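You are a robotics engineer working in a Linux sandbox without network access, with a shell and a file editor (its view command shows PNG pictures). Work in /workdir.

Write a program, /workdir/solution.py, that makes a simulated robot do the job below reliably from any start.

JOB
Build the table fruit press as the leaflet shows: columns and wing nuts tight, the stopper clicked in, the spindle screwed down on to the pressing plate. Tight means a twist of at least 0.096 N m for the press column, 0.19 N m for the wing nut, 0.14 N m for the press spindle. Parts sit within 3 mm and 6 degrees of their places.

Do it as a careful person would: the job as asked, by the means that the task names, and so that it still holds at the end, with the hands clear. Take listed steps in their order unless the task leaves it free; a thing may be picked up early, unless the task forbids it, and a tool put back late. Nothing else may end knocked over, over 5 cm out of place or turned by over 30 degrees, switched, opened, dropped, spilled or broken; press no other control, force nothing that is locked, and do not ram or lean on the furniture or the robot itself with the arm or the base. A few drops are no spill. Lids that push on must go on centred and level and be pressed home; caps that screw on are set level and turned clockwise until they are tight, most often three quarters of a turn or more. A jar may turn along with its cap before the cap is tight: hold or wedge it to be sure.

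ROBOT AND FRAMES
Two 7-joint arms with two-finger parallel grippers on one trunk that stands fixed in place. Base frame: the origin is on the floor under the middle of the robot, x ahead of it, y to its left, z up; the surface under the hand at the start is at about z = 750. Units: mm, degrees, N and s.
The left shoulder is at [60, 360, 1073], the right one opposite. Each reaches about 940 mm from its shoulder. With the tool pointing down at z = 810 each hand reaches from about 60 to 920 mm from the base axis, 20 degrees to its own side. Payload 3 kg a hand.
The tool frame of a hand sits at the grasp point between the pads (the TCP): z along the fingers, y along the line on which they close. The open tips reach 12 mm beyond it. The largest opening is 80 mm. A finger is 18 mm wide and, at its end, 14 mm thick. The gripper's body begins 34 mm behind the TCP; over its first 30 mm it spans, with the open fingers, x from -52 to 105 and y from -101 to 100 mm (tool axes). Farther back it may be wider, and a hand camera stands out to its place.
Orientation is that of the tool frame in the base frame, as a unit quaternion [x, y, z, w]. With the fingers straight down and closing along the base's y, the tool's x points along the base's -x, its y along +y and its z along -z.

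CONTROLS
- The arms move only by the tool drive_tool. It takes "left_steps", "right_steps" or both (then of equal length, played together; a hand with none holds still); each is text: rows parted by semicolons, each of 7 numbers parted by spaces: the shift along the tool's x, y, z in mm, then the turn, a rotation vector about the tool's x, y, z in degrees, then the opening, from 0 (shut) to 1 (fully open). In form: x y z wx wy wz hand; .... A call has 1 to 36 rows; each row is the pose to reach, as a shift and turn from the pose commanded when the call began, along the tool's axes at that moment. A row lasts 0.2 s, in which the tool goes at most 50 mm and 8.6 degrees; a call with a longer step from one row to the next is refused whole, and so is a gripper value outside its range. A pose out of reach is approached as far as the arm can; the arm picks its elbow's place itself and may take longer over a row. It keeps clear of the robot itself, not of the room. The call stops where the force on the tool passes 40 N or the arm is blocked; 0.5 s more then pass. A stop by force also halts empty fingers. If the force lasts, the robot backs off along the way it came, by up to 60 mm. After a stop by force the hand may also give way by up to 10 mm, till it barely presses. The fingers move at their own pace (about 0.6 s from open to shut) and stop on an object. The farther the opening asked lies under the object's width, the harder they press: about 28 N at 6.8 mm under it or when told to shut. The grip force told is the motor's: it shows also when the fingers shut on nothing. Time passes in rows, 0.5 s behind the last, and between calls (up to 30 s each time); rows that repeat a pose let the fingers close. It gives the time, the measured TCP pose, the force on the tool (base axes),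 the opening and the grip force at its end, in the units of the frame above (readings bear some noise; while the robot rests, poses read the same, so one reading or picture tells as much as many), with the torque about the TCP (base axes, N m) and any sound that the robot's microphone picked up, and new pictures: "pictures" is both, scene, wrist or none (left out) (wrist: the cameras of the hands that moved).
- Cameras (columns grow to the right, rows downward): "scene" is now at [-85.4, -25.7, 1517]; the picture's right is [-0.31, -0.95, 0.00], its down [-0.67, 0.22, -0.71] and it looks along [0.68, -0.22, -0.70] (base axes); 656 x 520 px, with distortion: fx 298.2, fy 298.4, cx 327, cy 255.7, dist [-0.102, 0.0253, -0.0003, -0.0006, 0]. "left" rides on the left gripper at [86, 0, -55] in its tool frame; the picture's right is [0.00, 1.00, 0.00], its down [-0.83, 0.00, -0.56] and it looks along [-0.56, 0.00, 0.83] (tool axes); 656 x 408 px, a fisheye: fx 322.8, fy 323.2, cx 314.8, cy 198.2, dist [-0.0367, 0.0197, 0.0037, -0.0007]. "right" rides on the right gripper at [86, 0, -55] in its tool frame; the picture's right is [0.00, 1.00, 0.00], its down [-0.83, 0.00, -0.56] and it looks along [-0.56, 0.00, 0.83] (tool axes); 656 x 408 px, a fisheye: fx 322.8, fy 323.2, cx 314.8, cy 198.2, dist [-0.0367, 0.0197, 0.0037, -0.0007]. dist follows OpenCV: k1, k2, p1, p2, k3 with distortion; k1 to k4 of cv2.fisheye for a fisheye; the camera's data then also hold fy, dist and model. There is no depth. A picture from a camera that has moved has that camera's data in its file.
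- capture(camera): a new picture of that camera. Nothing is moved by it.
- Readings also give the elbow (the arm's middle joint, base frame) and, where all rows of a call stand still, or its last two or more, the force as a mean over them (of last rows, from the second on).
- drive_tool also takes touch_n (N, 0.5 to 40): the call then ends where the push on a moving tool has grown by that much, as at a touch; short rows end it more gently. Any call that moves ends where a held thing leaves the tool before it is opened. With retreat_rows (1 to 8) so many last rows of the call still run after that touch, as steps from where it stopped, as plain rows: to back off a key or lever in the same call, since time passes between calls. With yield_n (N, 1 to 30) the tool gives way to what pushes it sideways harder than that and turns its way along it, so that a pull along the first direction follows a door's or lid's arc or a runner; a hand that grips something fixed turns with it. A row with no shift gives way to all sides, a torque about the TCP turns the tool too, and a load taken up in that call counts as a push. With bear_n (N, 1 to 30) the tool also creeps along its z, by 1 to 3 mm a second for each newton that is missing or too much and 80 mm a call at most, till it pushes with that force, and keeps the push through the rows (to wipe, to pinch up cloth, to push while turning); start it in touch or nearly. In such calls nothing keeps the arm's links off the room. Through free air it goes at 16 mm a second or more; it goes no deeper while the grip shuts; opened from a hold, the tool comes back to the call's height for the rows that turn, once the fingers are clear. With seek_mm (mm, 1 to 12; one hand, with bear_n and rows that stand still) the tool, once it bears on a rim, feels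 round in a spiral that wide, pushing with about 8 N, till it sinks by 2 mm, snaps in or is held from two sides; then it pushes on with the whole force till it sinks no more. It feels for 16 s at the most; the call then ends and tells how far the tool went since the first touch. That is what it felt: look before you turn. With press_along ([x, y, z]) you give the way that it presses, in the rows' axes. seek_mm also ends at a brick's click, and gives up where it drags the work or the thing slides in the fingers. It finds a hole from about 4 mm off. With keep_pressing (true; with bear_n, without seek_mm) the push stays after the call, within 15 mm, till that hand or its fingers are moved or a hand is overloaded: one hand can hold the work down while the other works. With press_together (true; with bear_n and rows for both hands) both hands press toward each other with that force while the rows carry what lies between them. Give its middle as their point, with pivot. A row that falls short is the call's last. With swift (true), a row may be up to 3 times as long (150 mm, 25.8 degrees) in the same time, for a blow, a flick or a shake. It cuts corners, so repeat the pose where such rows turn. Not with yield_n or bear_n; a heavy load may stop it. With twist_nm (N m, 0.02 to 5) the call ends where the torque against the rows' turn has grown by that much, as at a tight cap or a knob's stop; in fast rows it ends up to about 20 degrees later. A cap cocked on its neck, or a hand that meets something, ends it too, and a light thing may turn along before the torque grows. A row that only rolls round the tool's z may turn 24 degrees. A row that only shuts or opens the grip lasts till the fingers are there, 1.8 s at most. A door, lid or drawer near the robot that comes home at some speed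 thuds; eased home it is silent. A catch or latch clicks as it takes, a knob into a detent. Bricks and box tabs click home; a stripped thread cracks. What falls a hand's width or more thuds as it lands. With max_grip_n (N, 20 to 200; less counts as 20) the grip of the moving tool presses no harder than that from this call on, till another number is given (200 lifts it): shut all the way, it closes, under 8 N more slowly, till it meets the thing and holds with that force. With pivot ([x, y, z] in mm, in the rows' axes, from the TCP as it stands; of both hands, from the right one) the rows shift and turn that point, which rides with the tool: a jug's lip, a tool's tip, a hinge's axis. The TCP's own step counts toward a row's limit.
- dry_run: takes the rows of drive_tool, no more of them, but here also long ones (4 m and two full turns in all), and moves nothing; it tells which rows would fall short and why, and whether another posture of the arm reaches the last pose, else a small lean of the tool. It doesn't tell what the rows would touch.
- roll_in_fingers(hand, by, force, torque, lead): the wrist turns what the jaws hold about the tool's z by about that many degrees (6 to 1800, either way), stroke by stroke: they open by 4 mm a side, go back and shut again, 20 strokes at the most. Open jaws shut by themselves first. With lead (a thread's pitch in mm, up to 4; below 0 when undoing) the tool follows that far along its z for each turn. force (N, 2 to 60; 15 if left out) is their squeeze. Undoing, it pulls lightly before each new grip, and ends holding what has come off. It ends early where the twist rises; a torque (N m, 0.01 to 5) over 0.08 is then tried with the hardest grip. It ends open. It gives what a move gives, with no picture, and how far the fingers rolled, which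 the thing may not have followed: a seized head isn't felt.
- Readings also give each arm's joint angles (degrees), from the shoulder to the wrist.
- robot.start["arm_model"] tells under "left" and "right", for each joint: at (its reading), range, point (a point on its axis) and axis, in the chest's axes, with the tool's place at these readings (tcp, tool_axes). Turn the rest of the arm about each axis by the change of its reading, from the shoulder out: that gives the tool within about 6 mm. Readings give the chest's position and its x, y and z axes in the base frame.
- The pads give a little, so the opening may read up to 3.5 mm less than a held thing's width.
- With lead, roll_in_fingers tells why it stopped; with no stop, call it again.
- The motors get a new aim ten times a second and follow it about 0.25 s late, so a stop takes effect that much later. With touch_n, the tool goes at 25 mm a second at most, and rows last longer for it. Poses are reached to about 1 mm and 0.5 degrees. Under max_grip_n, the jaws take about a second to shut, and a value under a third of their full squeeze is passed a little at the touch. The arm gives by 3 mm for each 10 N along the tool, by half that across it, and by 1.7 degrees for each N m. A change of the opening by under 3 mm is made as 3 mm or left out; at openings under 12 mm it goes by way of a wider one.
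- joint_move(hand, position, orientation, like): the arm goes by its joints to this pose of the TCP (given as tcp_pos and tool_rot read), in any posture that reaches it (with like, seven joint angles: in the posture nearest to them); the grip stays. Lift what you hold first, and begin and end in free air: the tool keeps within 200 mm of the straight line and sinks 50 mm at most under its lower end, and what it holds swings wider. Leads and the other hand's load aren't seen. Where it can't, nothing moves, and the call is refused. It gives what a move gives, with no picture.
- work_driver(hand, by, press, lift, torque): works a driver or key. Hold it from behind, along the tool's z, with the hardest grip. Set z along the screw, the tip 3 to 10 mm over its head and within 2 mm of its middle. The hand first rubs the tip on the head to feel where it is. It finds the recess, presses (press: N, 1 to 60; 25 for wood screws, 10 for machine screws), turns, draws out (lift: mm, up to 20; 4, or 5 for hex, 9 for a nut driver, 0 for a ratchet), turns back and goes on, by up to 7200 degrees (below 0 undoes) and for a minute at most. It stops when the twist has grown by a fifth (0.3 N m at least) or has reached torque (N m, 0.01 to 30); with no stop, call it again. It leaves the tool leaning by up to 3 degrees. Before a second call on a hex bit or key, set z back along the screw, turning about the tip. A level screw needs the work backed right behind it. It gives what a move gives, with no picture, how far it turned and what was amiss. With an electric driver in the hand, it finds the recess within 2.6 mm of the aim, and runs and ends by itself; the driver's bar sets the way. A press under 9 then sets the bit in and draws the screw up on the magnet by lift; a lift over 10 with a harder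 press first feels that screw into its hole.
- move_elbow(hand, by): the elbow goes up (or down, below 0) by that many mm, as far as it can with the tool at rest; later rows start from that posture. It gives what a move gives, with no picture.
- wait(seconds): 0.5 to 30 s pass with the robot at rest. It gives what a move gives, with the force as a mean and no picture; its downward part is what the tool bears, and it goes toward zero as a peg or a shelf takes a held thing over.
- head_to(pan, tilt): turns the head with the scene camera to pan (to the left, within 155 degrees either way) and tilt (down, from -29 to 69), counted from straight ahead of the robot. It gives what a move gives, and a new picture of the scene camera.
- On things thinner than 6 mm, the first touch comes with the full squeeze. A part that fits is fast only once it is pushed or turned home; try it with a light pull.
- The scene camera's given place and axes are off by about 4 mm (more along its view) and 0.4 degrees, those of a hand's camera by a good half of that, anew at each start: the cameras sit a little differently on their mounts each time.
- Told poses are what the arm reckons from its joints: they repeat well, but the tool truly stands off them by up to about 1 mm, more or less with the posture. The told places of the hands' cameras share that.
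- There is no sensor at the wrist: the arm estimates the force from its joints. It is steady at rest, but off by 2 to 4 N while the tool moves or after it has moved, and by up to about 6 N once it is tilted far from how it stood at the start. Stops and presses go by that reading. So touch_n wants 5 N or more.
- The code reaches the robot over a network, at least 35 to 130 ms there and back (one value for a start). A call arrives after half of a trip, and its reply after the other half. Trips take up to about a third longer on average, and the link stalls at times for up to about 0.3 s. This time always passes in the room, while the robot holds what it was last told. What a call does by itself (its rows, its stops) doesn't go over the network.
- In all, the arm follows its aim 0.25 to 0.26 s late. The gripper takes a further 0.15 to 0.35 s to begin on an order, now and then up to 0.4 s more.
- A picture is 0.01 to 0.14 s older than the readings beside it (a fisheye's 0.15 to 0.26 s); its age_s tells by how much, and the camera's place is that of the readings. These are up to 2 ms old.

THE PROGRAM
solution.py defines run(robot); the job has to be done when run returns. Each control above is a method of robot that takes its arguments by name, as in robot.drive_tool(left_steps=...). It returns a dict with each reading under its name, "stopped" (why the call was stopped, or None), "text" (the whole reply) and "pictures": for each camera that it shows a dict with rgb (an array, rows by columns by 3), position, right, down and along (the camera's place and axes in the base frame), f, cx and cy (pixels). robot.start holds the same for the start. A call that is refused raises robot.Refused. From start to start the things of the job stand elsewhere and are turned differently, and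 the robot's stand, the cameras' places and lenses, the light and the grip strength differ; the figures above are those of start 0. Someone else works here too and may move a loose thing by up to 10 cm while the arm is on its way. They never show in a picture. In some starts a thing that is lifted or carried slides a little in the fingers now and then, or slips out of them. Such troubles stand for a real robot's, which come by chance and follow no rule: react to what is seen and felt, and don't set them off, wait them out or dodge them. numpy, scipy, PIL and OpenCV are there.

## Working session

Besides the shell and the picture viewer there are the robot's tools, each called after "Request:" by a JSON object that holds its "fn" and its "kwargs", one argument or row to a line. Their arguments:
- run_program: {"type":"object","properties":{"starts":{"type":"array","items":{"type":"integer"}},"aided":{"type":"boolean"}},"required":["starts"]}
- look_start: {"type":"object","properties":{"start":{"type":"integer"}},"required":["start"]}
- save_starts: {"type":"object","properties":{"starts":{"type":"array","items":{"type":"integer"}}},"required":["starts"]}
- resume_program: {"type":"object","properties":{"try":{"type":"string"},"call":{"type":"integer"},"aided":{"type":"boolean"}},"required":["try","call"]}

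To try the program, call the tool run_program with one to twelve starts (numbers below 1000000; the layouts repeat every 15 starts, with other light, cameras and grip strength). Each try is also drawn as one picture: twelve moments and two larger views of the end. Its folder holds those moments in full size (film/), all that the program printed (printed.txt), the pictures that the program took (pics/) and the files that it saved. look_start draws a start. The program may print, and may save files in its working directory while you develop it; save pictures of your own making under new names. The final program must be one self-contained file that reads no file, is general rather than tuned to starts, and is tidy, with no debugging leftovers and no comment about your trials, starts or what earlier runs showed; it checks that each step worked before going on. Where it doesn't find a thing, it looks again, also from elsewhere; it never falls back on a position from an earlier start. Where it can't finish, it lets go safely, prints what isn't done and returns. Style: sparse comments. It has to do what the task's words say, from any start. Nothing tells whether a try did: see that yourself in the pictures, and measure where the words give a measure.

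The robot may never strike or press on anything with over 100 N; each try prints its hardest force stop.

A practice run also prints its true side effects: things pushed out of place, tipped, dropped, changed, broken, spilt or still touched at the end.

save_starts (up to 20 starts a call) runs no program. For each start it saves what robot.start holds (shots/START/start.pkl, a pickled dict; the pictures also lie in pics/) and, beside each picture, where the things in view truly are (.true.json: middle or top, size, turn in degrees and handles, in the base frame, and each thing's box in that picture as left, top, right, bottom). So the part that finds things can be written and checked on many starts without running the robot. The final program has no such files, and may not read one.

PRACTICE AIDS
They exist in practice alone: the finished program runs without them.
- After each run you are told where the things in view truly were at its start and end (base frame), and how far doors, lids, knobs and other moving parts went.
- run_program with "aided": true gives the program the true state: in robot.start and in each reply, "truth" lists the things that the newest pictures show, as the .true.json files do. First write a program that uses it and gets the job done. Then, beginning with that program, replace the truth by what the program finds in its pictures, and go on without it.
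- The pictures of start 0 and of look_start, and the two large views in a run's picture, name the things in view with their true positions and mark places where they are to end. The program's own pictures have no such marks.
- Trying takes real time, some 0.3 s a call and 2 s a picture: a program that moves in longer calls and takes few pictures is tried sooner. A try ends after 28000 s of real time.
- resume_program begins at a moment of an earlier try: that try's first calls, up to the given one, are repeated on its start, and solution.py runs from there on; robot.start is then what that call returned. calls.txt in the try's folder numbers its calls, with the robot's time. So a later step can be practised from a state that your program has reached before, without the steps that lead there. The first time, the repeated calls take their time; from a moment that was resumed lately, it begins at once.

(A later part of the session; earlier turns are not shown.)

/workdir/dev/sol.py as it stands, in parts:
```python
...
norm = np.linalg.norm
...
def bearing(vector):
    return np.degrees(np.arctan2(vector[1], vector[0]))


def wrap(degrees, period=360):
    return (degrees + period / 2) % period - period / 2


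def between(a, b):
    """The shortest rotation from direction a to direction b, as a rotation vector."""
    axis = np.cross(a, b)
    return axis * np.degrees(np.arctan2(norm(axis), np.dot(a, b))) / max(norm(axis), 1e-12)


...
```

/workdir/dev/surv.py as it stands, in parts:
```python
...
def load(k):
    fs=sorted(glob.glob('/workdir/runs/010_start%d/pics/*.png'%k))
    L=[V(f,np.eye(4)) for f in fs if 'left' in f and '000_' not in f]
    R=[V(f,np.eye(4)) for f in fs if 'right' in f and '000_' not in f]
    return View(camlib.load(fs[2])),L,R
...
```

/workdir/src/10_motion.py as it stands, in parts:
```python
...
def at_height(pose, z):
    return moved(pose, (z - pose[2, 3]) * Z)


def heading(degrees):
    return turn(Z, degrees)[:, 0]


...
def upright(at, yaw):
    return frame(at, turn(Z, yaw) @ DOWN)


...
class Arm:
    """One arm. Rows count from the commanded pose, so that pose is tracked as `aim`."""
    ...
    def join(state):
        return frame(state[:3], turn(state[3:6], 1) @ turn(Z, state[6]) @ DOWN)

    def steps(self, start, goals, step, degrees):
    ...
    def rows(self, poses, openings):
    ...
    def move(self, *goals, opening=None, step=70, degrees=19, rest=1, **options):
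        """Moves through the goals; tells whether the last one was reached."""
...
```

View /workdir/v.png

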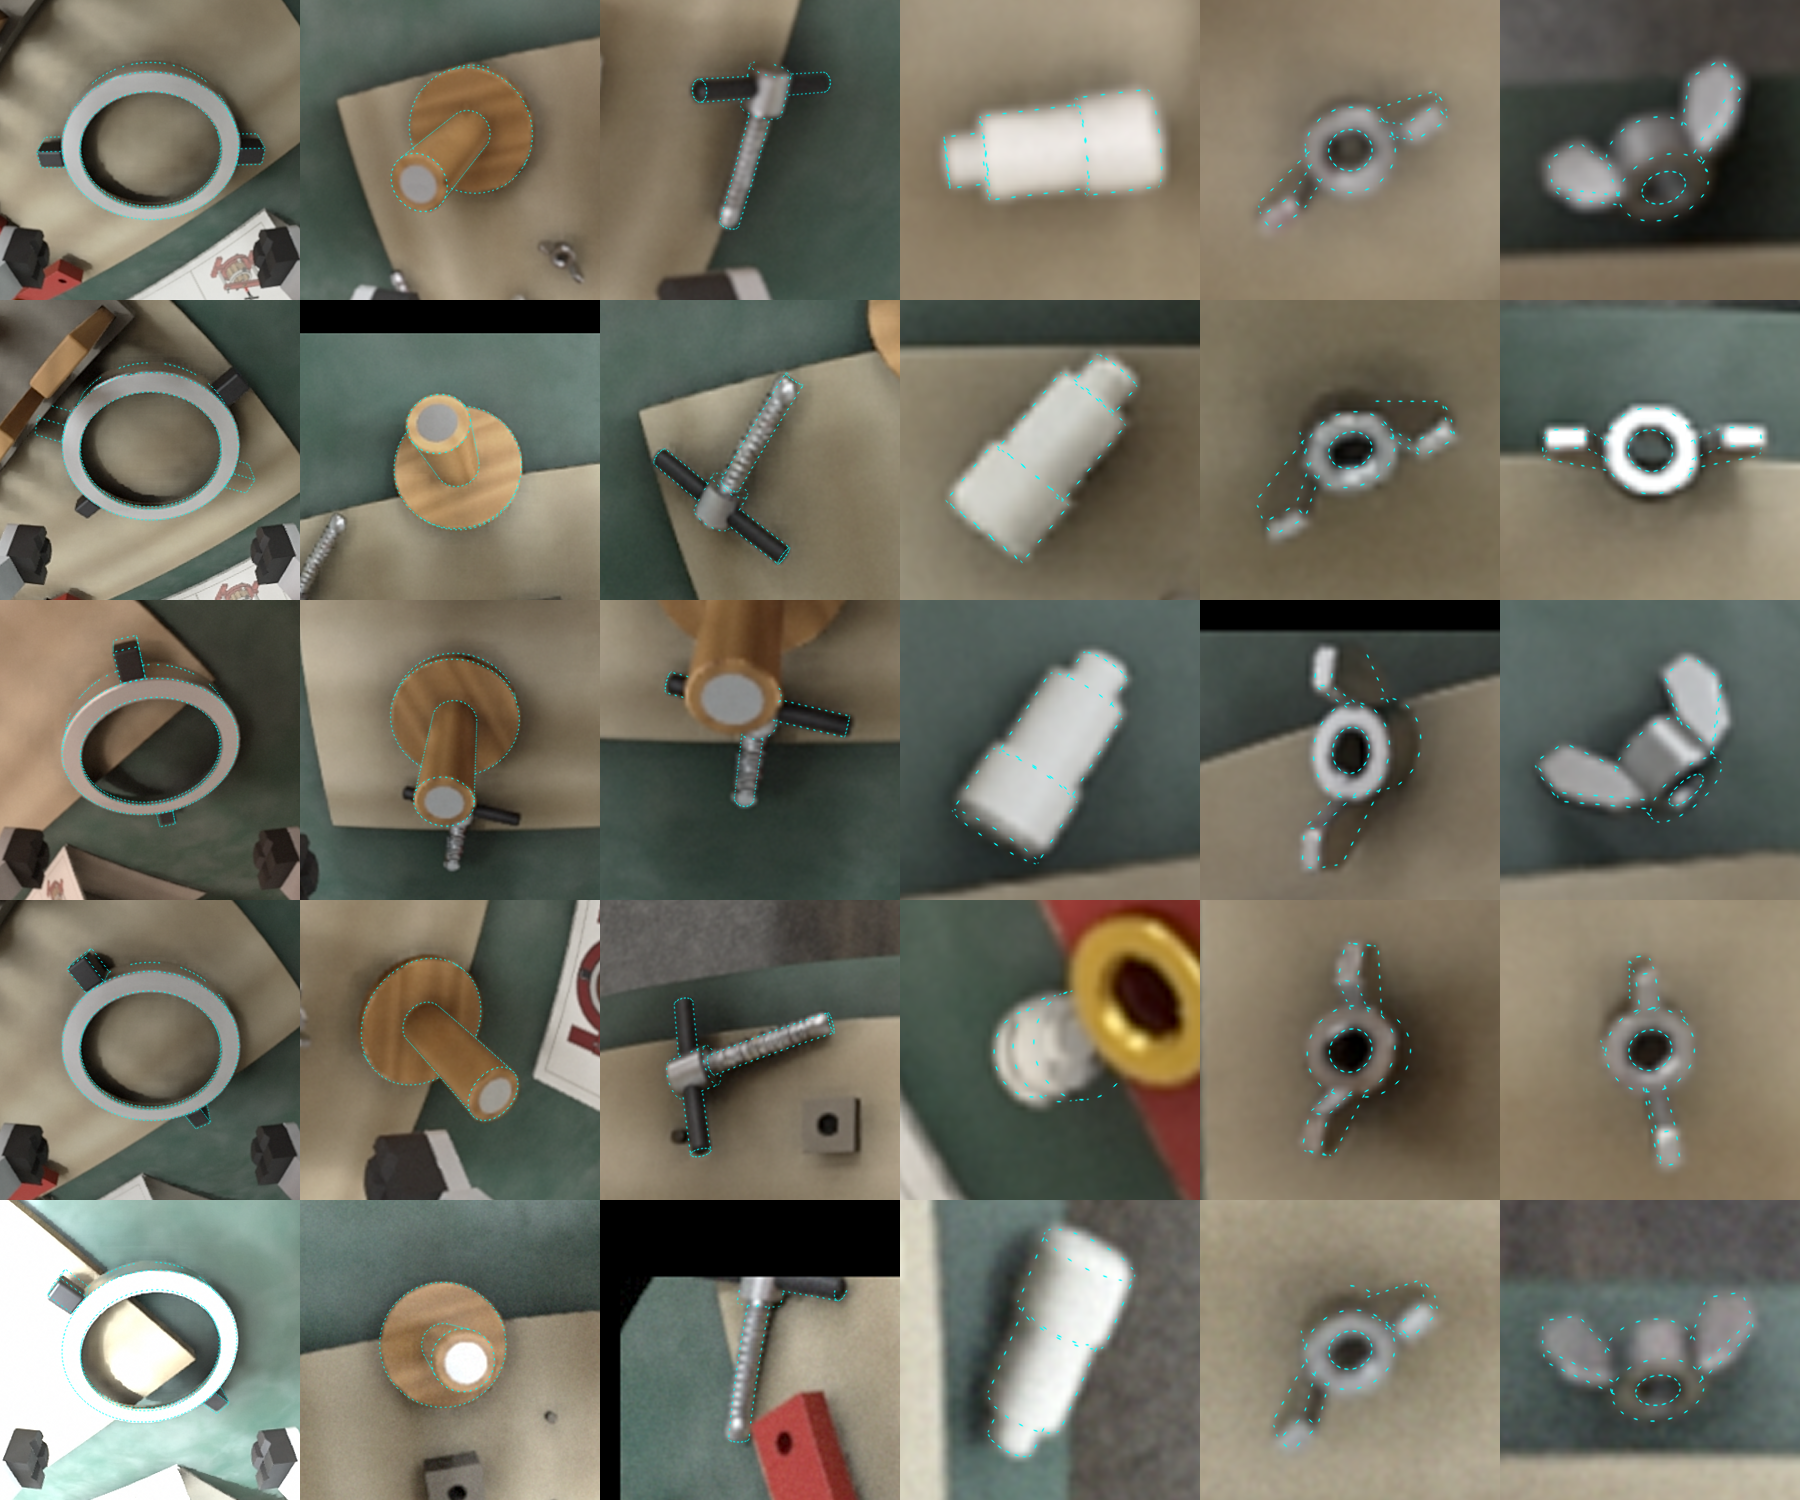

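```bash
cd /workdir; python - <<'E'
import pickle,numpy as np
np.set_printoptions(suppress=True,precision=3,linewidth=200)
s=pickle.load(open('shots/0/start.pkl','rb'))
for side in ('right','left'):
  for k,v in s['arm_model'][side].items(): print(side,k,np.array(v).tolist())
for k in range(15):
    s=pickle.load(open('shots/%d/start.pkl'%k,'rb')); print(k,s['left_tcp_pos'],s['right_tcp_pos'],s['chest position'],s['head pan, tilt'],s['right_joint angles'])
E
head -30 runs/011_start15/calls.txt | cut -c1-220; head -8 runs/011_start15/printed.txt | cut -c1-900; ls runs/010_start1/pics | wc -l; grep -n "snap" runs/00*/printed.txt | cut -c1-300
```

```text
right at [1.76, -10.25, 0.13, 134.43, 0.01, 55.73, 1.81]
right range [[-164.0, 164.0], [-99.0, 99.0], [-164.0, 164.0], [6.0, 174.0], [-164.0, 164.0], [-33.0, 179.0], [-209.0, 119.0]]
right point [[60.0, -360.0, 0.0], [60.0, -360.0, 0.0], [3.8, -361.7, 311.0], [84.9, -359.1, 325.6], [448.8, -347.2, 178.1], [448.8, -347.2, 178.1], [536.9, -344.3, 71.3]]
right axis [[0.0, 0.0, 1.0], [-0.0306, 0.9995, 0.0], [-0.1778, -0.0055, 0.984], [-0.0328, 0.9995, -0.0004], [0.8268, 0.0269, -0.5618], [-0.0327, 0.9995, -0.0002], [0.0015, -0.0002, -1.0]]
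right slides [False, False, False, False, False, False, False]
right tcp [537.0, -344.3, -28.7]
right tool_axes [[-1.0, -0.0012, -0.0015], [-0.0012, 1.0, -0.0002], [0.0015, -0.0002, -1.0]]
left at [15.2, 0.19, 5.64, 113.93, -0.02, 65.87, 20.85]
left range [[-164.0, 164.0], [-99.0, 99.0], [-164.0, 164.0], [6.0, 174.0], [-164.0, 164.0], [-33.0, 179.0], [-209.0, 119.0]]
left point [[60.0, 360.0, 0.0], [60.0, 360.0, 0.0], [61.0, 359.7, 316.0], [138.1, 330.4, 315.7], [497.2, 193.6, 234.1], [497.2, 193.6, 234.1], [579.4, 162.3, 127.1]]
left axis [[0.0, 0.0, -1.0], [0.2622, 0.965, 0.0], [-0.0033, 0.0009, -1.0], [0.3559, 0.9345, -0.0003], [-0.8529, 0.3249, 0.4086], [0.356, 0.9345, -0.0001], [-0.0001, 0.0001, 1.0]]
left slides [False, False, False, False, False, False, False]
left tcp [579.4, 162.2, 27.1]
left tool_axes [[-1.0, 0.0001, -0.0001], [0.0001, 1.0, -0.0001], [0.0001, -0.0001, -1.0]]
0 [579.3, 162.6, 1099.9] [537.2, -344.1, 1044.3] [0.0, 0.1, 1073.0] [-18.1, 44.4] [1.8, -10.2, 0.1, 134.4, 0.0, 55.7, 1.8]
1 [467.0, 261.7, 1050.4] [552.7, -262.7, 1060.5] [-0.1, 0.0, 1072.9] [-7.9, 46.0] [6.5, -7.0, 4.5, 128.3, 0.7, 58.7, 10.6]
2 [502.0, 265.3, 1084.6] [597.7, -247.5, 1037.3] [-0.2, -0.1, 1073.0] [-7.5, 45.4] [7.0, 2.2, 4.9, 121.1, -0.2, 56.7, 12.0]
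3 [534.6, 170.2, 1090.6] [603.5, -345.9, 1057.6] [-0.0, 0.1, 1073.0] [-7.1, 44.3] [2.6, 0.1, -1.1, 120.5, 0.0, 59.4, 1.5]
4 [559.4, 120.3, 1017.2] [480.3, -289.1, 1119.4] [-0.1, 0.0, 1073.0] [-12.9, 43.9] [4.3, -23.3, 4.7, 135.5, 2.0, 67.7, 7.8]
5 [614.9, 265.0, 1020.2] [600.6, -269.1, 1059.9] [0.0, 0.1, 1073.0] [-4.2, 43.0] [5.4, 0.7, 4.1, 119.4, -0.1, 59.9, 9.5]
6 [488.8, 186.2, 1050.1] [579.1, -194.6, 1116.6] [-0.1, 0.2, 1073.0] [-4.7, 45.8] [11.8, -2.3, 5.8, 114.5, 0.2, 67.8, 17.5]
7 [462.4, 263.3, 1118.7] [600.5, -212.0, 1014.4] [-0.1, -0.1, 1073.1] [-2.9, 46.9] [9.6, 5.6, 5.8, 120.3, -0.7, 54.1, 15.7]
8 [601.5, 190.3, 1091.6] [608.6, -246.0, 1038.1] [-0.1, 0.1, 1072.9] [-9.1, 45.4] [7.1, 4.0, 4.7, 118.6, -0.5, 57.4, 12.0]
9 [523.5, 110.0, 1105.0] [475.9, -321.6, 1099.3] [-0.1, 0.1, 1073.0] [-8.9, 44.9] [1.0, -24.1, 3.9, 139.2, 1.8, 64.7, 3.7]
10 [504.7, 175.5, 1080.9] [538.5, -182.4, 1100.2] [0.1, -0.2, 1073.0] [-1.5, 47.0] [14.2, -7.6, 6.0, 122.9, 0.9, 64.6, 19.7]
11 [595.4, 176.6, 1069.8] [472.4, -249.6, 1020.4] [-0.1, 0.0, 1073.1] [-12.2, 37.6] [7.1, -17.2, 7.8, 145.1, 2.9, 52.1, 12.6]
12 [527.4, 275.9, 1092.3] [536.0, -217.4, 1036.7] [-0.1, -0.0, 1073.1] [-6.0, 45.3] [11.0, -6.4, 5.5, 131.3, 0.8, 55.1, 16.1]
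13 [495.8, 298.2, 1041.1] [561.9, -177.8, 1041.4] [0.1, -0.2, 1072.9] [-5.1, 46.0] [15.9, -0.6, 4.0, 123.8, 0.0, 56.7, 19.9]
14 [626.3, 227.5, 1111.8] [597.9, -341.8, 1089.1] [0.0, 0.1, 1073.1] [-5.5, 42.2] [2.7, -2.4, -0.8, 118.7, 0.0, 63.7, 1.9]
1 2.0 s drive_tool
2 2.1 s dry_run
3 2.2 s dry_run
4 2.3 s dry_run
5 5.5 s drive_tool
6 6.6 s drive_tool
7 8.0 s drive_tool
8 10.7 s drive_tool
9 11.5 s drive_tool
10 12.4 s drive_tool
11 13.2 s drive_tool
12 14.9 s drive_tool
13 18.2 s drive_tool
14 20.0 s drive_tool
15 23.3 s drive_tool
16 24.1 s drive_tool
17 28.8 s drive_tool
18 30.2 s drive_tool
19 33.5 s drive_tool
20 34.3 s drive_tool
21 39.1 s drive_tool
22 40.6 s drive_tool
23 43.8 s drive_tool
24 44.6 s drive_tool
25 49.3 s drive_tool
26 50.5 s drive_tool
27 53.8 s drive_tool
28 58.2 s drive_tool
29 59.6 s drive_tool
30 62.9 s drive_tool
V 0
{'stopped': None, 'text': 'right hand would fall short: row 2 (row 2: the arm is stretched; short by 123.0 mm and 0.0 degrees; no clear posture reaches the last pose from here)', 'right hand would fall short': 'row 2 (row 2: the arm is stretched; short by 123.0 mm and 0.0 degrees; no clear posture reaches the last pose from here)', 'truth': [{'name': 'basket slat', 'centre': [552.0, 162.0, 808.0], 'size': [9.0, 23.0, 85.0], 'yaw': 0.0, 'tilt': 0, 'foot_top_z': [766.0, 851.0]}, {'name': 'basket slat', 'centre': [552.0, 116.0, 808.0], 'size': [9.0, 23.0, 85.0], 'yaw': 0.0, 'tilt': 0, 'foot_top_z': [766.0, 851.0]}, {'name': 'basket slat', 'centre': [552.0, 70.0, 808.0], 'size': [9.0, 23.0, 85.0], 'yaw': 0.0, 'tilt': 0, 'foot_top_z': [766.0, 851.0]}, {'name': 'basket slat', 'centre': [552.0, 24.0, 808.0], 'size': [9.0, 23.0, 85.0], 'yaw': 0.0, 'tilt': 0, 'foot_top_z': [766.0, 851.0]}, {'name
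{'stopped': None, 'text': 'every row is in reach', 'every row is in reach': '', 'truth': [{'name': 'basket slat', 'centre': [552.0, 162.0, 808.0], 'size': [9.0, 23.0, 85.0], 'yaw': 0.0, 'tilt': 0, 'foot_top_z': [766.0, 851.0]}, {'name': 'basket slat', 'centre': [552.0, 116.0, 808.0], 'size': [9.0, 23.0, 85.0], 'yaw': 0.0, 'tilt': 0, 'foot_top_z': [766.0, 851.0]}, {'name': 'basket slat', 'centre': [552.0, 70.0, 808.0], 'size': [9.0, 23.0, 85.0], 'yaw': 0.0, 'tilt': 0, 'foot_top_z': [766.0, 851.0]}, {'name': 'basket slat', 'centre': [552.0, 24.0, 808.0], 'size': [9.0, 23.0, 85.0], 'yaw': 0.0, 'tilt': 0, 'foot_top_z': [766.0, 851.0]}, {'name': 'basket slat', 'centre': [552.0, -22.0, 808.0], 'size': [9.0, 23.0, 85.0], 'yaw': 0.0, 'tilt': 0, 'foot_top_z': [766.0, 851.0]}, {'name': 'basket slat', 'centre': [608.0, 162.0, 808.0], 'size': [9.0, 23.0, 85.0], 'yaw': 0.0, 'tilt': 0, 'foot_top_z': [
{'stopped': None, 'text': 'right hand would fall short: row 2 (row 2: the arm is stretched; short by 53.0 mm and 10.0 degrees; no clear posture reaches the last pose from here)', 'right hand would fall short': 'row 2 (row 2: the arm is stretched; short by 53.0 mm and 10.0 degrees; no clear posture reaches the last pose from here)', 'truth': [{'name': 'basket slat', 'centre': [552.0, 162.0, 808.0], 'size': [9.0, 23.0, 85.0], 'yaw': 0.0, 'tilt': 0, 'foot_top_z': [766.0, 851.0]}, {'name': 'basket slat', 'centre': [552.0, 116.0, 808.0], 'size': [9.0, 23.0, 85.0], 'yaw': 0.0, 'tilt': 0, 'foot_top_z': [766.0, 851.0]}, {'name': 'basket slat', 'centre': [552.0, 70.0, 808.0], 'size': [9.0, 23.0, 85.0], 'yaw': 0.0, 'tilt': 0, 'foot_top_z': [766.0, 851.0]}, {'name': 'basket slat', 'centre': [552.0, 24.0, 808.0], 'size': [9.0, 23.0, 85.0], 'yaw': 0.0, 'tilt': 0, 'foot_top_z': [766.0, 851.0]}, {'name
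col touch 65 14.9 [ 630.1 -314.9  899.3] yaw 199.6 gap 15.1 39.5 F [ 0.5 -1.7 -1.6] Tz -0.13 ["stopped in row 5 (right hand): the force on the tool changed by as much as was asked; the commanded pose now lies on the row's line, as far along as t"]
tw 97 18.2 [ 629.8 -314.9  898.5] yaw -100.7 gap 15.4 21.0 F [-1.2  2.1 -4.1] Tz 0.02 []
tw 154 28.8 [ 629.6 -314.8  897.8] yaw -100.6 gap 15.1 19.0 F [1.6 0.9 0. ] Tz -0.09 []
tw 205 39.1 [ 629.7 -315.1  896.7] yaw -100.6 gap 15.4 17.5 F [1.3 3.1 0.7] Tz 0.0 []
34
runs/008_start0/printed.txt:7:bear real 360 t 83.7 [ 559.3 -210.2  830.8] [ 0.23 -0.23  0.23] gap 0.0 22.2 F [-2.9 -2.5 18.6] T [0.09 0.21 0.02] q7 63.1 ['heard: snap']
```

```bash
cd /workdir
cat > dev/expD_body.py <<'E'

import pickle,time
def run(robot):
    L,R=Arm(robot,'left'),Arm(robot,'right')
    rng=np.random.default_rng(int(robot.start['pictures']['scene']['f']*100))
    L.move(upright([400,600,1100],0))
    home=upright([600,-250,1020],50)
    R.move(home)
    out=[];real=[]
    def pose(zs,xs,ys,lo):
        at=np.array([rng.uniform(*xs),rng.uniform(*ys),rng.uniform(*zs)])
        return R.join(np.r_[at,heading(rng.uniform(0,360))*rng.uniform(lo,68),rng.uniform(0,360)])
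    T=time.time()
    for k in range(300):
        g=pose((780,900),(470,880),(-620,150),0)
        ps=R.steps(R.aim,[at_height(g,980),g],70,19)
        try: r=robot.dry_run(**R.rows(ps,[80]*len(ps)))
        except robot.Refused as e: r={'text':'REF '+str(e)}
        out.append((g,len(ps),r['text']))
        if time.time()-T>400: break
    pickle.dump(out,open('dry.pkl','wb'))
    print(len(out),time.time()-T)
    for k in range(14):
        g=pose((990,1000),(480,720),(-550,50),35)
        ps=R.steps(R.aim,[g],70,19)
        r=robot.dry_run(**R.rows(ps,[80]*len(ps)))
        t=R.reply['time']; ok=R.move(g,rest=2)
        real.append((g,len(ps),r['text'],ok,R.pose,R.reply['right_joint angles'],R.reply['time']-t,R.stopped,R.force,R.reply['text']))
        ok=R.move(home,rest=1)
        real.append((home,0,'',ok,R.pose,R.reply['right_joint angles'],0,R.stopped,R.force,R.reply['text']))
    pickle.dump(real,open('real.pkl','wb'))
E
cat src/10_motion.py dev/expD_body.py > solution.py
```

```text
(no output)
```

Request:
{"fn": "run_program", "kwargs": {
  "starts": [0,1,2]
}}

```text
start 0: the program ran to its end; ended at 120 s after 344 calls; force stops 0; side effects: none; picture: runs/012_start0/film.png
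truly, at the start (base frame, mm): basket slat middle [552.0, 162.0, 808.0], turned 0.0 degrees; basket slat middle [552.0, 116.0, 808.0], turned 0.0 degrees; basket slat middle [552.0, 70.0, 808.0], turned 0.0 degrees; basket slat middle [552.0, 24.0, 808.0], turned 0.0 degrees; basket slat middle [552.0, -22.0, 808.0], turned 0.0 degrees; basket slat middle [608.0, 162.0, 808.0], turned 0.0 degrees; basket slat middle [608.0, 116.0, 808.0], turned 0.0 degrees; basket slat middle [608.0, 70.0, 808.0], turned 0.0 degrees; basket slat middle [608.0, 24.0, 808.0], turned 0.0 degrees; basket slat middle [608.0, -22.0, 808.0], turned 0.0 degrees; basket hoop middle [763.0, 124.0, 771.0], turned -133.0 degrees; pressing plate middle [792.0, -420.0, 811.0], turned -8.0 degrees; cross bar middle [780.0, -210.0, 783.0], turned -90.0 degrees; drain stopper middle [513.0, -365.0, 770.0], turned -148.0 degrees; press column middle [615.0, -400.0, 825.0], turned -90.0 degrees; press column middle [680.0, -400.0, 825.0], turned -90.0 degrees
truly, at the end (base frame, mm): basket slat middle [552.0, 162.0, 808.0], turned 0.0 degrees; basket slat middle [552.0, 116.0, 808.0], turned 0.0 degrees; basket slat middle [552.0, 70.0, 808.0], turned 0.0 degrees; basket slat middle [552.0, 24.0, 808.0], turned 0.0 degrees; basket slat middle [552.0, -22.0, 808.0], turned 0.0 degrees; basket slat middle [608.0, 162.0, 808.0], turned 0.0 degrees; basket slat middle [608.0, 116.0, 808.0], turned 0.0 degrees; basket slat middle [608.0, 70.0, 808.0], turned 0.0 degrees; basket slat middle [608.0, 24.0, 808.0], turned 0.0 degrees; basket slat middle [608.0, -22.0, 808.0], turned 0.0 degrees; basket hoop middle [763.0, 124.0, 771.0], turned -133.0 degrees; pressing plate middle [792.0, -420.0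, 811.0], turned -8.0 degrees; cross bar middle [780.0, -210.0, 783.0], turned -90.0 degrees; drain stopper middle [513.0, -365.0, 770.0], turned -148.0 degrees; press column middle [615.0, -400.0, 825.0], turned -90.0 degrees; press column middle [680.0, -400.0, 825.0], turned -90.0 degrees
300 231.05942821502686

start 1: the program ran to its end; ended at 82 s after 344 calls; force stops 0; side effects: none; picture: runs/012_start1/film.png
truly, at the start (base frame, mm): basket slat middle [552.0, 312.0, 808.0], turned 0.0 degrees; basket slat middle [552.0, 266.0, 808.0], turned 0.0 degrees; basket slat middle [552.0, 220.0, 808.0], turned 0.0 degrees; basket slat middle [552.0, 174.0, 808.0], turned 0.0 degrees; basket slat middle [552.0, 128.0, 808.0], turned 0.0 degrees; basket slat middle [608.0, 312.0, 808.0], turned 0.0 degrees; basket slat middle [608.0, 266.0, 808.0], turned 0.0 degrees; basket slat middle [608.0, 220.0, 808.0], turned 0.0 degrees; basket slat middle [608.0, 174.0, 808.0], turned 0.0 degrees; basket slat middle [608.0, 128.0, 808.0], turned 0.0 degrees; basket hoop middle [816.0, 263.0, 771.0], turned -120.0 degrees; pressing plate middle [699.0, -492.0, 807.0], turned 157.0 degrees; cross bar middle [780.0, -60.0, 783.0], turned -90.0 degrees; drain stopper middle [802.0, -231.0, 770.0], turned -19.0 degrees; press column middle [615.0, -250.0, 825.0], turned -90.0 degrees; press column middle [680.0, -250.0, 825.0], turned -90.0 degrees
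truly, at the end (base frame, mm): basket slat middle [552.0, 312.0, 808.0], turned 0.0 degrees; basket slat middle [552.0, 266.0, 808.0], turned 0.0 degrees; basket slat middle [552.0, 220.0, 808.0], turned 0.0 degrees; basket slat middle [552.0, 174.0, 808.0], turned 0.0 degrees; basket slat middle [552.0, 128.0, 808.0], turned 0.0 degrees; basket slat middle [608.0, 312.0, 808.0], turned 0.0 degrees; basket slat middle [608.0, 266.0, 808.0], turned 0.0 degrees; basket slat middle [608.0, 220.0, 808.0], turned 0.0 degrees; basket slat middle [608.0, 174.0, 808.0], turned 0.0 degrees; basket slat middle [608.0, 128.0, 808.0], turned 0.0 degrees; basket hoop middle [816.0, 263.0, 771.0], turned -120.0 degrees; pressing plate middle [699.0, -492.0, 807.0], turned 157.0 degrees; cross bar middle [780.0, -60.0, 783.0], turned -90.0 degrees; drain stopper middle [802.0, -231.0, 770.0], turned -19.0 degrees; press column middle [615.0, -250.0, 825.0], turned -90.0 degrees; press column middle [680.0, -250.0, 825.0], turned -90.0 degrees
300 157.513897895813

start 2: the program ran to its end; ended at 86 s after 344 calls; force stops 0; side effects: none; picture: runs/012_start2/film.png
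truly, at the start (base frame, mm): basket slat middle [552.0, 262.0, 808.0], turned 0.0 degrees; basket slat middle [552.0, 216.0, 808.0], turned 0.0 degrees; basket slat middle [552.0, 170.0, 808.0], turned 0.0 degrees; basket slat middle [552.0, 124.0, 808.0], turned 0.0 degrees; basket slat middle [552.0, 78.0, 808.0], turned 0.0 degrees; basket slat middle [608.0, 262.0, 808.0], turned 0.0 degrees; basket slat middle [608.0, 216.0, 808.0], turned 0.0 degrees; basket slat middle [608.0, 170.0, 808.0], turned 0.0 degrees; basket slat middle [608.0, 124.0, 808.0], turned 0.0 degrees; basket slat middle [608.0, 78.0, 808.0], turned 0.0 degrees; basket hoop middle [790.0, 272.0, 769.0], turned -134.0 degrees; pressing plate middle [643.0, -485.0, 811.0], turned -165.0 degrees; cross bar middle [780.0, -110.0, 783.0], turned -90.0 degrees; drain stopper middle [725.0, -318.0, 770.0], turned 26.0 degrees; press column middle [615.0, -300.0, 825.0], turned -90.0 degrees; press column middle [680.0, -300.0, 825.0], turned -90.0 degrees
truly, at the end (base frame, mm): basket slat middle [552.0, 262.0, 808.0], turned 0.0 degrees; basket slat middle [552.0, 216.0, 808.0], turned 0.0 degrees; basket slat middle [552.0, 170.0, 808.0], turned 0.0 degrees; basket slat middle [552.0, 124.0, 808.0], turned 0.0 degrees; basket slat middle [552.0, 78.0, 808.0], turned 0.0 degrees; basket slat middle [608.0, 262.0, 808.0], turned 0.0 degrees; basket slat middle [608.0, 216.0, 808.0], turned 0.0 degrees; basket slat middle [608.0, 170.0, 808.0], turned 0.0 degrees; basket slat middle [608.0, 124.0, 808.0], turned 0.0 degrees; basket slat middle [608.0, 78.0, 808.0], turned 0.0 degrees; basket hoop middle [790.0, 272.0, 769.0], turned -134.0 degrees; pressing plate middle [643.0, -485.0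, 811.0], turned -165.0 degrees; cross bar middle [780.0, -110.0, 783.0], turned -90.0 degrees; drain stopper middle [725.0, -318.0, 770.0], turned 26.0 degrees; press column middle [615.0, -300.0, 825.0], turned -90.0 degrees; press column middle [680.0, -300.0, 825.0], turned -90.0 degrees
300 156.93666124343872
```

```bash
cd /workdir; cat > dev/t12.py <<'E'
from dl import *
import pickle,re,collections
D=sum([pickle.load(open(f,'rb')) for f in sorted(glob.glob('runs/012_start*/dry.pkl'))],[])
c=collections.Counter(re.sub(r'[\d.]+','N',t)[:170] for g,n,t in D)
for k,v in c.most_common(14): print(v,k)
for f in sorted(glob.glob('runs/012_start*/real.pkl')):
    for g,n,t,ok,p,q,dt,st,F,tx in pickle.load(open(f,'rb')):
        if n: print(g[:3,3].astype(int),'lean %.0f dir %.0f'%(norm(between(-Z,g[:3,2])),wrap(bearing(g[:3,2])-bearing(g[:3,3]-[60,-360,0]))),t[:20],ok,'miss %.1f'%norm(p[:3,3]-g[:3,3]),np.array(q).astype(int),n,'%.1f'%dt,st[:40],F)
        else: print('     back',ok,np.array(q).astype(int),st[:60]) if (not ok or abs(q[2])>15) else 0
E
python dev/t12.py
```

```text
684 every row is in reach
54 right hand would fall short: row N, N, N, N, N (row N: the arm is stretched; short by N mm and N degrees; no clear posture reaches the last pose from here)
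37 right hand would fall short: row N, N, N, N (row N: the arm is stretched; short by N mm and N degrees; no clear posture reaches the last pose from here)
32 right hand would fall short: row N, N, N (row N: the arm is stretched; short by N mm and N degrees; no clear posture reaches the last pose from here; it does with the too
26 right hand would fall short: row N, N, N, N (row N: the arm is stretched; short by N mm and N degrees; no clear posture reaches the last pose from here; it does with the 
18 right hand would fall short: row N, N, N, N, N, N (row N: the arm is stretched; short by N mm and N degrees; no clear posture reaches the last pose from here)
12 right hand would fall short: row N, N, N, N, N, N, N (row N: the arm is stretched; short by N mm and N degrees; no clear posture reaches the last pose from here)
5 right hand would fall short: row N, N, N, N, N (row N: the arm is stretched; short by N mm and N degrees; no clear posture reaches the last pose from here; it does with t
4 right hand would fall short: row N, N, N, N, N, N, N, N (row N: the arm is stretched; short by N mm and N degrees; no clear posture reaches the last pose from here)
4 right hand would fall short: row N, N, N (row N: the arm is stretched; short by N mm and N degrees; no clear posture reaches the last pose from here)
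4 right hand would fall short: row N (row N: the arm is stretched; short by N mm and N degrees; another posture of the arm reaches the last pose)
3 right hand would fall short: row N (row N: joint N, N at its end (N is at the shoulder); short by N mm and N degrees; another posture of the arm reaches the last pose)
3 right hand would fall short: row N, N (row N: joint N at its end (N is at the shoulder); short by N mm and N degrees; no clear posture reaches the last pose from here; it
2 right hand would fall short: row N, N (row N: joint N, N at its end (N is at the shoulder); short by N mm and N degrees; another posture of the arm reaches the last pose)
[ 651 -345  996] lean 65 dir -46 every row is in reac True miss 0.4 [   9    7    1  131  -98   48 -103] 9 46.7  [-0.1 -2.6 -2.2]
[ 499 -521  992] lean 51 dir 150 every row is in reac True miss 0.5 [-17  21 -12 103  20 104 -70] 5 2.2  [ 1.1 -0.6  3.2]
[ 595 -331  994] lean 36 dir 164 every row is in reac True miss 0.3 [  0  24   0  94   7  96 -42] 2 1.6  [-0.1 -0.1  2.9]
[ 568 -383  992] lean 50 dir -145 every row is in reac True miss 0.5 [  4  26   2  95 -20 104 -85] 4 2.0  [-0.1 -0.3  2.3]
[543 -30 990] lean 51 dir 151 every row is in reac True miss 0.5 [  10   47   26   66    5  115 -132] 7 2.6  [-0.2 -1.2  2.7]
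[ 611 -196  993] lean 51 dir -158 every row is in reac True miss 0.2 [ 46  50 -40  66   5 117 118] 9 3.3  [-0.6 -1.   1.1]
     back True [ 31   3 -20 121   1  54 -39] 
[ 599 -392  990] lean 61 dir -12 every row is in reac True miss 0.8 [ 94  72 -85 142 142  30 -22] 7 4.9  [ 0.2 -4.1 -1.2]
     back True [ 90  51 -93 117  53  76 -74] 
[593 -33 995] lean 35 dir -58 every row is in reac True miss 0.8 [ 111   66  -85  117   51   43 -107] 4 2.1  [ 0.9 -0.9 -1.8]
     back True [ 90  51 -93 117  53  76 -74] 
[ 712 -246  993] lean 66 dir -165 right hand would fal False miss 37.3 [  25   70  -51   25   30  135 -113] 6 2.7  [-0.8  1.2  1.5]
     back True [ 90  45 -91 118  48  71 -71] 
[715 -59 998] lean 64 dir -94 every row is in reac True miss 0.9 [ 77  84 -84  67  19  80  88] 8 2.8  [-0.7 -2.9 -2.3]
     back True [ 81  11 -72 121  12  55 -47] 
[565  18 998] lean 60 dir 106 every row is in reac True miss 0.6 [  43   40  -29   82   63  107 -106] 5 2.2  [-1.  -1.3  4. ]
     back True [ 80  11 -71 121  12  55 -47] 
[ 485 -127  996] lean 55 dir -171 every row is in reac True miss 1.2 [   2   35   36   89  -16  118 -208] 12 4.3  [-0.7 -0.4  1.4]
[ 666 -371  992] lean 55 dir -180 right hand would fal False miss 7.7 [  2  65 -10  28   7 138 108] 10 3.3  [ 0.  -0.2  2.9]
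[ 537 -223  991] lean 59 dir -138 every row is in reac True miss 0.5 [   6   30   25   95  -34  113 -173] 10 3.2  [-0.2 -1.6  0.6]
[ 537 -212  991] lean 43 dir 25 every row is in reac True miss 0.4 [ 21  -7   0 146  91  14 -84] 3 18.1  [ 2.2 -0.4 -1.3]
[ 490 -240  991] lean 56 dir 46 every row is in reac True miss 0.7 [  22  -15  -16  155   88   39 -107] 4 1.9  [ 1.2 -1.5  0.4]
[ 552 -360  997] lean 49 dir 66 every row is in reac True miss 0.7 [   1   -4  -13  141   65   53 -151] 4 2.0  [ 0.8 -0.5 -1.1]
[ 604 -128  997] lean 43 dir -8 every row is in reac True miss 0.6 [  18    7   -3  128  -94    0 -136] 11 3.3  [ 2.6  1.1 -0.5]
[ 590 -246  990] lean 48 dir -169 every row is in reac True miss 0.6 [  -2   38   23   78  -15  114 -145] 7 2.4  [ 1.7  2.4 -0.1]
[ 486 -243  995] lean 62 dir -170 every row is in reac True miss 0.9 [  4  27  17  97 -10 118 -64] 4 1.8  [ 3.6  2.9 -1.9]
[595  10 994] lean 46 dir -87 every row is in reac True miss 0.4 [ 43  26   3  97 -49  73 114] 6 2.3  [ 2.2  2.8 -2.7]
[ 542 -397  994] lean 50 dir 5 every row is in reac True miss 0.7 [ -15   -3    4  163  -19  -30 -137] 6 2.5  [ 1.4  2.  -1.9]
[527 -32 995] lean 67 dir -92 every row is in reac True miss 1.2 [ 34  24  20 108 -66  94 -72] 7 2.5  [ 2.9  2.3 -3.6]
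[ 607 -250  991] lean 56 dir 165 every row is in reac True miss 1.0 [  -7   47   22   65    0  123 -171] 8 2.6  [1.5 2.7 0.3]
[ 487 -297  996] lean 51 dir -52 every row is in reac True miss 0.5 [   6  -17   12  156  -75   42 -132] 9 2.8  [ 4.3  0.7 -1.7]
[ 517 -511  990] lean 53 dir -114 every row is in reac True miss 0.8 [  2  14  -5 116 -37  89   1] 4 1.9  [ 1.8  1.9 -0.5]
[ 677 -499  998] lean 61 dir 173 right hand would fal False miss 47.6 [ -14   64    8   28    2  136 -133] 6 2.2  [ 3.   0.5 -1.6]
[ 681 -497  998] lean 49 dir -126 every row is in reac True miss 0.9 [  -4   43    4   67  -34  106 -165] 7 2.4  [ 2.5  2.2 -1.6]
[ 701 -387  990] lean 44 dir 32 every row is in reac True miss 0.5 [ -49   19   50  124   57   10 -196] 6 13.4  [0.7 0.2 1. ]
[ 507 -290  990] lean 60 dir -14 every row is in reac True miss 0.6 [ -15  -16   24  153 -151   18   -5] 7 3.4  [-0.3 -1.3  1.8]
[ 685 -272  999] lean 56 dir 135 every row is in reac True miss 0.6 [ -13   56   20   49   20  118 -153] 7 2.4  [ 0.   1.3 -1. ]
[ 677 -425  996] lean 67 dir 90 every row is in reac True miss 0.6 [-16  30  -7  98  65  91  63] 10 3.0  [0.3 0.8 1.6]
[ 613 -301  994] lean 57 dir 69 every row is in reac True miss 0.4 [ -88   84   87  130  -42   40 -162] 8 4.2  [0.1 0.4 2.1]
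     back True [-60  12  74 121 -14  55 -27] 
[ 532 -348  990] lean 54 dir 9 every row is in reac True miss 0.5 [ -40  -15   46  149  140   17 -155] 4 3.0  [ 0.3 -0.3  3.2]
     back True [-52   8  65 121 -10  55 -31] 
[ 605 -312  994] lean 53 dir -99 every row is in reac True miss 0.6 [ 84  48 -75 115  -5  65 118] 9 4.2  [ 1.3 -1.2  0. ]
     back True [ 60   5 -49 121   5  54 -42] 
[ 503 -333  994] lean 58 dir 163 every row is in reac True miss 0.3 [ 37  32 -46  99  22 117 -57] 4 1.8  [ 0.   1.2 -1.1]
     back True [ 63   6 -52 121   6  54 -43] 
[ 638 -124  990] lean 56 dir 92 every row is in reac True miss 0.6 [ 42  35 -43  96  70  96  44] 7 2.4  [0.  1.2 0.7]
     back True [ 63   6 -52 121   6  55 -43] 
[ 519 -548  994] lean 57 dir -101 every row is in reac True miss 0.3 [ 67  50 -81 123  -5  66  89] 9 2.8  [ 0.7 -1.6 -1.3]
     back True [ 62   5 -51 121   5  54 -42] 
[584 -65 996] lean 35 dir -52 every row is in reac True miss 1.0 [ 80  12 -48 125 -40  32 -48] 4 1.8  [0.9 0.1 1.2]
     back True [ 61   5 -50 121   5  54 -42] 
[ 676 -155  995] lean 44 dir 157 right hand would fal False miss 5.8 [ 16  66 -12  24  24 129 -99] 5 2.8  [-0.1  0.5 -2.6]
     back True [ 52   4 -41 121   3  54 -41] 
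[ 598 -442  996] lean 67 dir -167 every row is in reac True miss 0.6 [ 22  67 -56  52  15 140  60] 9 2.8  [ 0.1  0.5 -2.1]
     back True [ 52   4 -41 122   3  54 -40] 
[ 630 -124  992] lean 68 dir -131 every row is in reac True miss 0.3 [ 60  67 -52  54  -6 117  71] 7 2.4  [-1.  -0.2  1.1]
     back True [ 51   4 -40 122   3  54 -41] 
```

```bash
cd /workdir; cat > dev/t13.py <<'E'
from dl import *
import pickle,re,collections
D=sum([pickle.load(open(f,'rb')) for f in sorted(glob.glob('runs/012_start*/dry.pkl'))],[])
S=np.array([60,-360,1073.])
def unit(v): return v/np.maximum(norm(v,axis=-1,keepdims=True),1e-9)
def dot(a,b): return (a*b).sum(-1)
def posture(P):
    z=P[:,:3,2]; hub=P[:,:3,3]-207*z-S
    u=unit(hub-dot(hub,z)[:,None]*z)
    wrist=hub-88*u
    far=norm(wrist,axis=1); out=unit(wrist*[1,1,0])
    slope=np.arcsin(wrist[:,2]/far)-np.arccos(np.clip((far**2+393**2-327**2)/(2*far*393),-1,1))-np.radians(12)
    fore=out*np.cos(slope)[:,None]+Z*np.sin(slope)[:,None]
    inward=out*np.sin(slope)[:,None]-Z*np.cos(slope)[:,None]
    q5=np.degrees(np.arctan2(dot(z,np.cross(Z,out)),dot(z,inward)))
    q6=np.degrees(np.arccos(dot(z,fore)))
    u2=unit(fore-dot(fore,z)[:,None]*z)
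    rl=lambda u:np.degrees(np.arctan2(dot(u,P[:,:3,1]),-dot(u,P[:,:3,0])))
    return far,q5,q6,rl(u),rl(u2),np.degrees(np.arcsin(-dot(z,inward)))
P=np.array([d[0] for d in D]); T=[d[2] for d in D]
far,q5,q6,r1,r2,b=posture(P); far2=posture(np.array([at_height(p,980) for p in P]))[0]; far=np.maximum(far,far2)
ok=np.array(['every' in t for t in T])
for lo in range(690,740,4): m=(far>=lo)&(far<lo+4); print(lo,m.sum(),ok[m].sum())
for i in np.where(~ok&(far<712))[0]: print(P[i,:3,3].astype(int),'far %d q5 %d q6 %d roll %d %d bend %d'%(far[i],q5[i],q6[i],r1[i],r2[i],b[i]),D[i][1],T[i][28:120])
for lo in range(-20,60,10): m=(b>=lo)&(b<lo+10)&(far<712); print('bend',lo,m.sum(),ok[m].sum())
R=[r for f in sorted(glob.glob('runs/012_start*/real.pkl')) for r in pickle.load(open(f,'rb')) if r[1]]
o=posture(np.array([r[0] for r in R]))
for i,r in enumerate(R):
    if abs(r[5][2])>40 and o[5][i]<-20: continue
    print(np.array(r[5]).astype(int),np.array([x[i] for x in o]).astype(int))
E
python dev/t13.py
```

```text
690 7 7
694 8 8
698 7 7
702 5 5
706 6 6
710 5 5
714 4 4
718 9 9
722 8 1
726 4 0
730 7 0
734 4 0
738 7 0
[ 626 -336  790] far 458 q5 90 q6 53 roll 100 38 bend 0 13  row 13 (row 13: joint 2, 7 at its end (1 is at the shoulder); short by 54.0 mm and 1.0 degr
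[727   2 823] far 635 q5 -83 q6 63 roll 144 -176 bend -5 11  row 10, 11 (row 10: joint 2, 7 at its end (1 is at the shoulder); short by 11.0 mm and 1.0 
[ 594 -491  827] far 393 q5 -175 q6 60 roll -88 -172 bend 60 8  row 7, 8 (row 7: joint 5 at its end (1 is at the shoulder); short by 32.0 mm and 0.0 degree
[ 683 -139  847] far 485 q5 -179 q6 53 roll 69 -170 bend 53 7  row 7 (row 7: joint 2, 5 at its end (1 is at the shoulder); short by 35.0 mm and 1.0 degree
[ 547 -184  831] far 349 q5 -177 q6 51 roll 126 -64 bend 51 12  row 10, 11, 12 (row 10: joint 6 at its end (1 is at the shoulder); short by 33.0 mm and 0.0
[ 665 -284  884] far 554 q5 62 q6 78 roll 121 79 bend -26 12  row 11, 12 (row 11: joint 2, 7 at its end (1 is at the shoulder); short by 14.0 mm and 1.0 
[ 539 -176  834] far 349 q5 176 q6 63 roll 59 -28 bend 63 14  row 14 (row 14: joint 2, 5 at its end (1 is at the shoulder); short by 47.0 mm and 0.0 degr
[598   4 881] far 467 q5 179 q6 57 roll -61 105 bend 57 7  row 7 (row 7: joint 5 at its end (1 is at the shoulder); short by 39.0 mm and 0.0 degrees; 
[ 662 -339  811] far 443 q5 -179 q6 57 roll -171 -72 bend 57 13  row 13 (row 13: joint 2, 5 at its end (1 is at the shoulder); short by 58.0 mm and 1.0 degr
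[ 545 -289  830] far 347 q5 -170 q6 72 roll 66 -68 bend 69 12  row 11, 12 (row 11: joint 5 at its end (1 is at the shoulder); short by 30.0 mm and 0.0 deg
[522  12 867] far 458 q5 94 q6 64 roll 108 47 bend 4 14  row 14 (row 14: joint 2, 7 at its end (1 is at the shoulder); short by 48.0 mm and 1.0 degr
bend -20 64 64
bend -10 51 50
bend 0 45 43
bend 10 27 27
bend 20 26 26
bend 30 14 14
bend 40 16 16
bend 50 8 4
[   9    7    1  131  -98   48 -103] [ 401 -106   52 -161  -87   13]
[-17  21 -12 103  20 104 -70] [560  15 102 -49 -69 -70]
[  0  24   0  94   7  96 -42] [599   7  96 -35 -43 -80]
[  4  26   2  95 -20 104 -85] [ 592  -18  104 -104  -83  -67]
[  10   47   26   66    5  115 -132] [ 678   17  117 -129 -144  -58]
[ 94  72 -85 142 142  30 -22] [ 322 -164   45   81 -135   43]
[  43   40  -29   82   63  107 -106] [ 624   47   96  -73 -105  -42]
[   2   35   36   89  -16  118 -208] [612  -4 114 132 139 -64]
[  2  65 -10  28   7 138 108] [732   0 141 119 119 -38]
[   6   30   25   95  -34  113 -173] [ 584  -23  107  154 -176  -60]
[ 21  -7   0 146  91  14 -84] [ 304  117   23  -14 -119   10]
[  22  -15  -16  155   88   39 -107] [ 267   98   48  -49 -126    6]
[   1   -4  -13  141   65   53 -151] [ 366   67   54 -107 -163  -18]
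[  18    7   -3  128  -94    0 -136] [ 386 -149   13  142  -73   11]
[  -2   38   23   78  -15  114 -145] [ 646   -6  112 -159 -153  -66]
[  4  27  17  97 -10 118 -64] [587  -5 117 -79 -68 -62]
[ 43  26   3  97 -49  73 114] [577 -47  71  85 118 -39]
[ -15   -3    4  163  -19  -30 -137] [ 269  170   29 -156   37   29]
[ 34  24  20 108 -66  94 -72] [ 524  -58   86 -113  -68  -31]
[  -7   47   22   65    0  123 -171] [ 680    9  124 -171  178  -54]
[   6  -17   12  156  -75   42 -132] [ 273  -82   47  176 -114   -5]
[  2  14  -5 116 -37  89   1] [499 -35  88 -29   7 -54]
[ -14   64    8   28    2  136 -133] [ 776    7  146 -152 -156  -33]
[  -4   43    4   67  -34  106 -165] [ 671  -31  104  175 -164  -55]
[ -49   19   50  124   57   10 -196] [ 452   92   25 -152  131    1]
[ -15  -16   24  153 -151   18   -5] [ 234 -163   48 -134    5   45]
[ -13   56   20   49   20  118 -153] [ 703   31  121 -143 -161  -46]
[-16  30  -7  98  65  91  63] [565  60  86  99  58 -29]
[ -88   84   87  130  -42   40 -162] [434  71  62 167 114 -16]
[ -40  -15   46  149  140   17 -155] [255 166  39 -39 165  37]
[ 80  12 -48 125 -40  32 -48] [456 -56  37 -75 -31 -19]
[ 16  66 -12  24  24 129 -99] [ 729   15  129  -95 -100  -47]
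```

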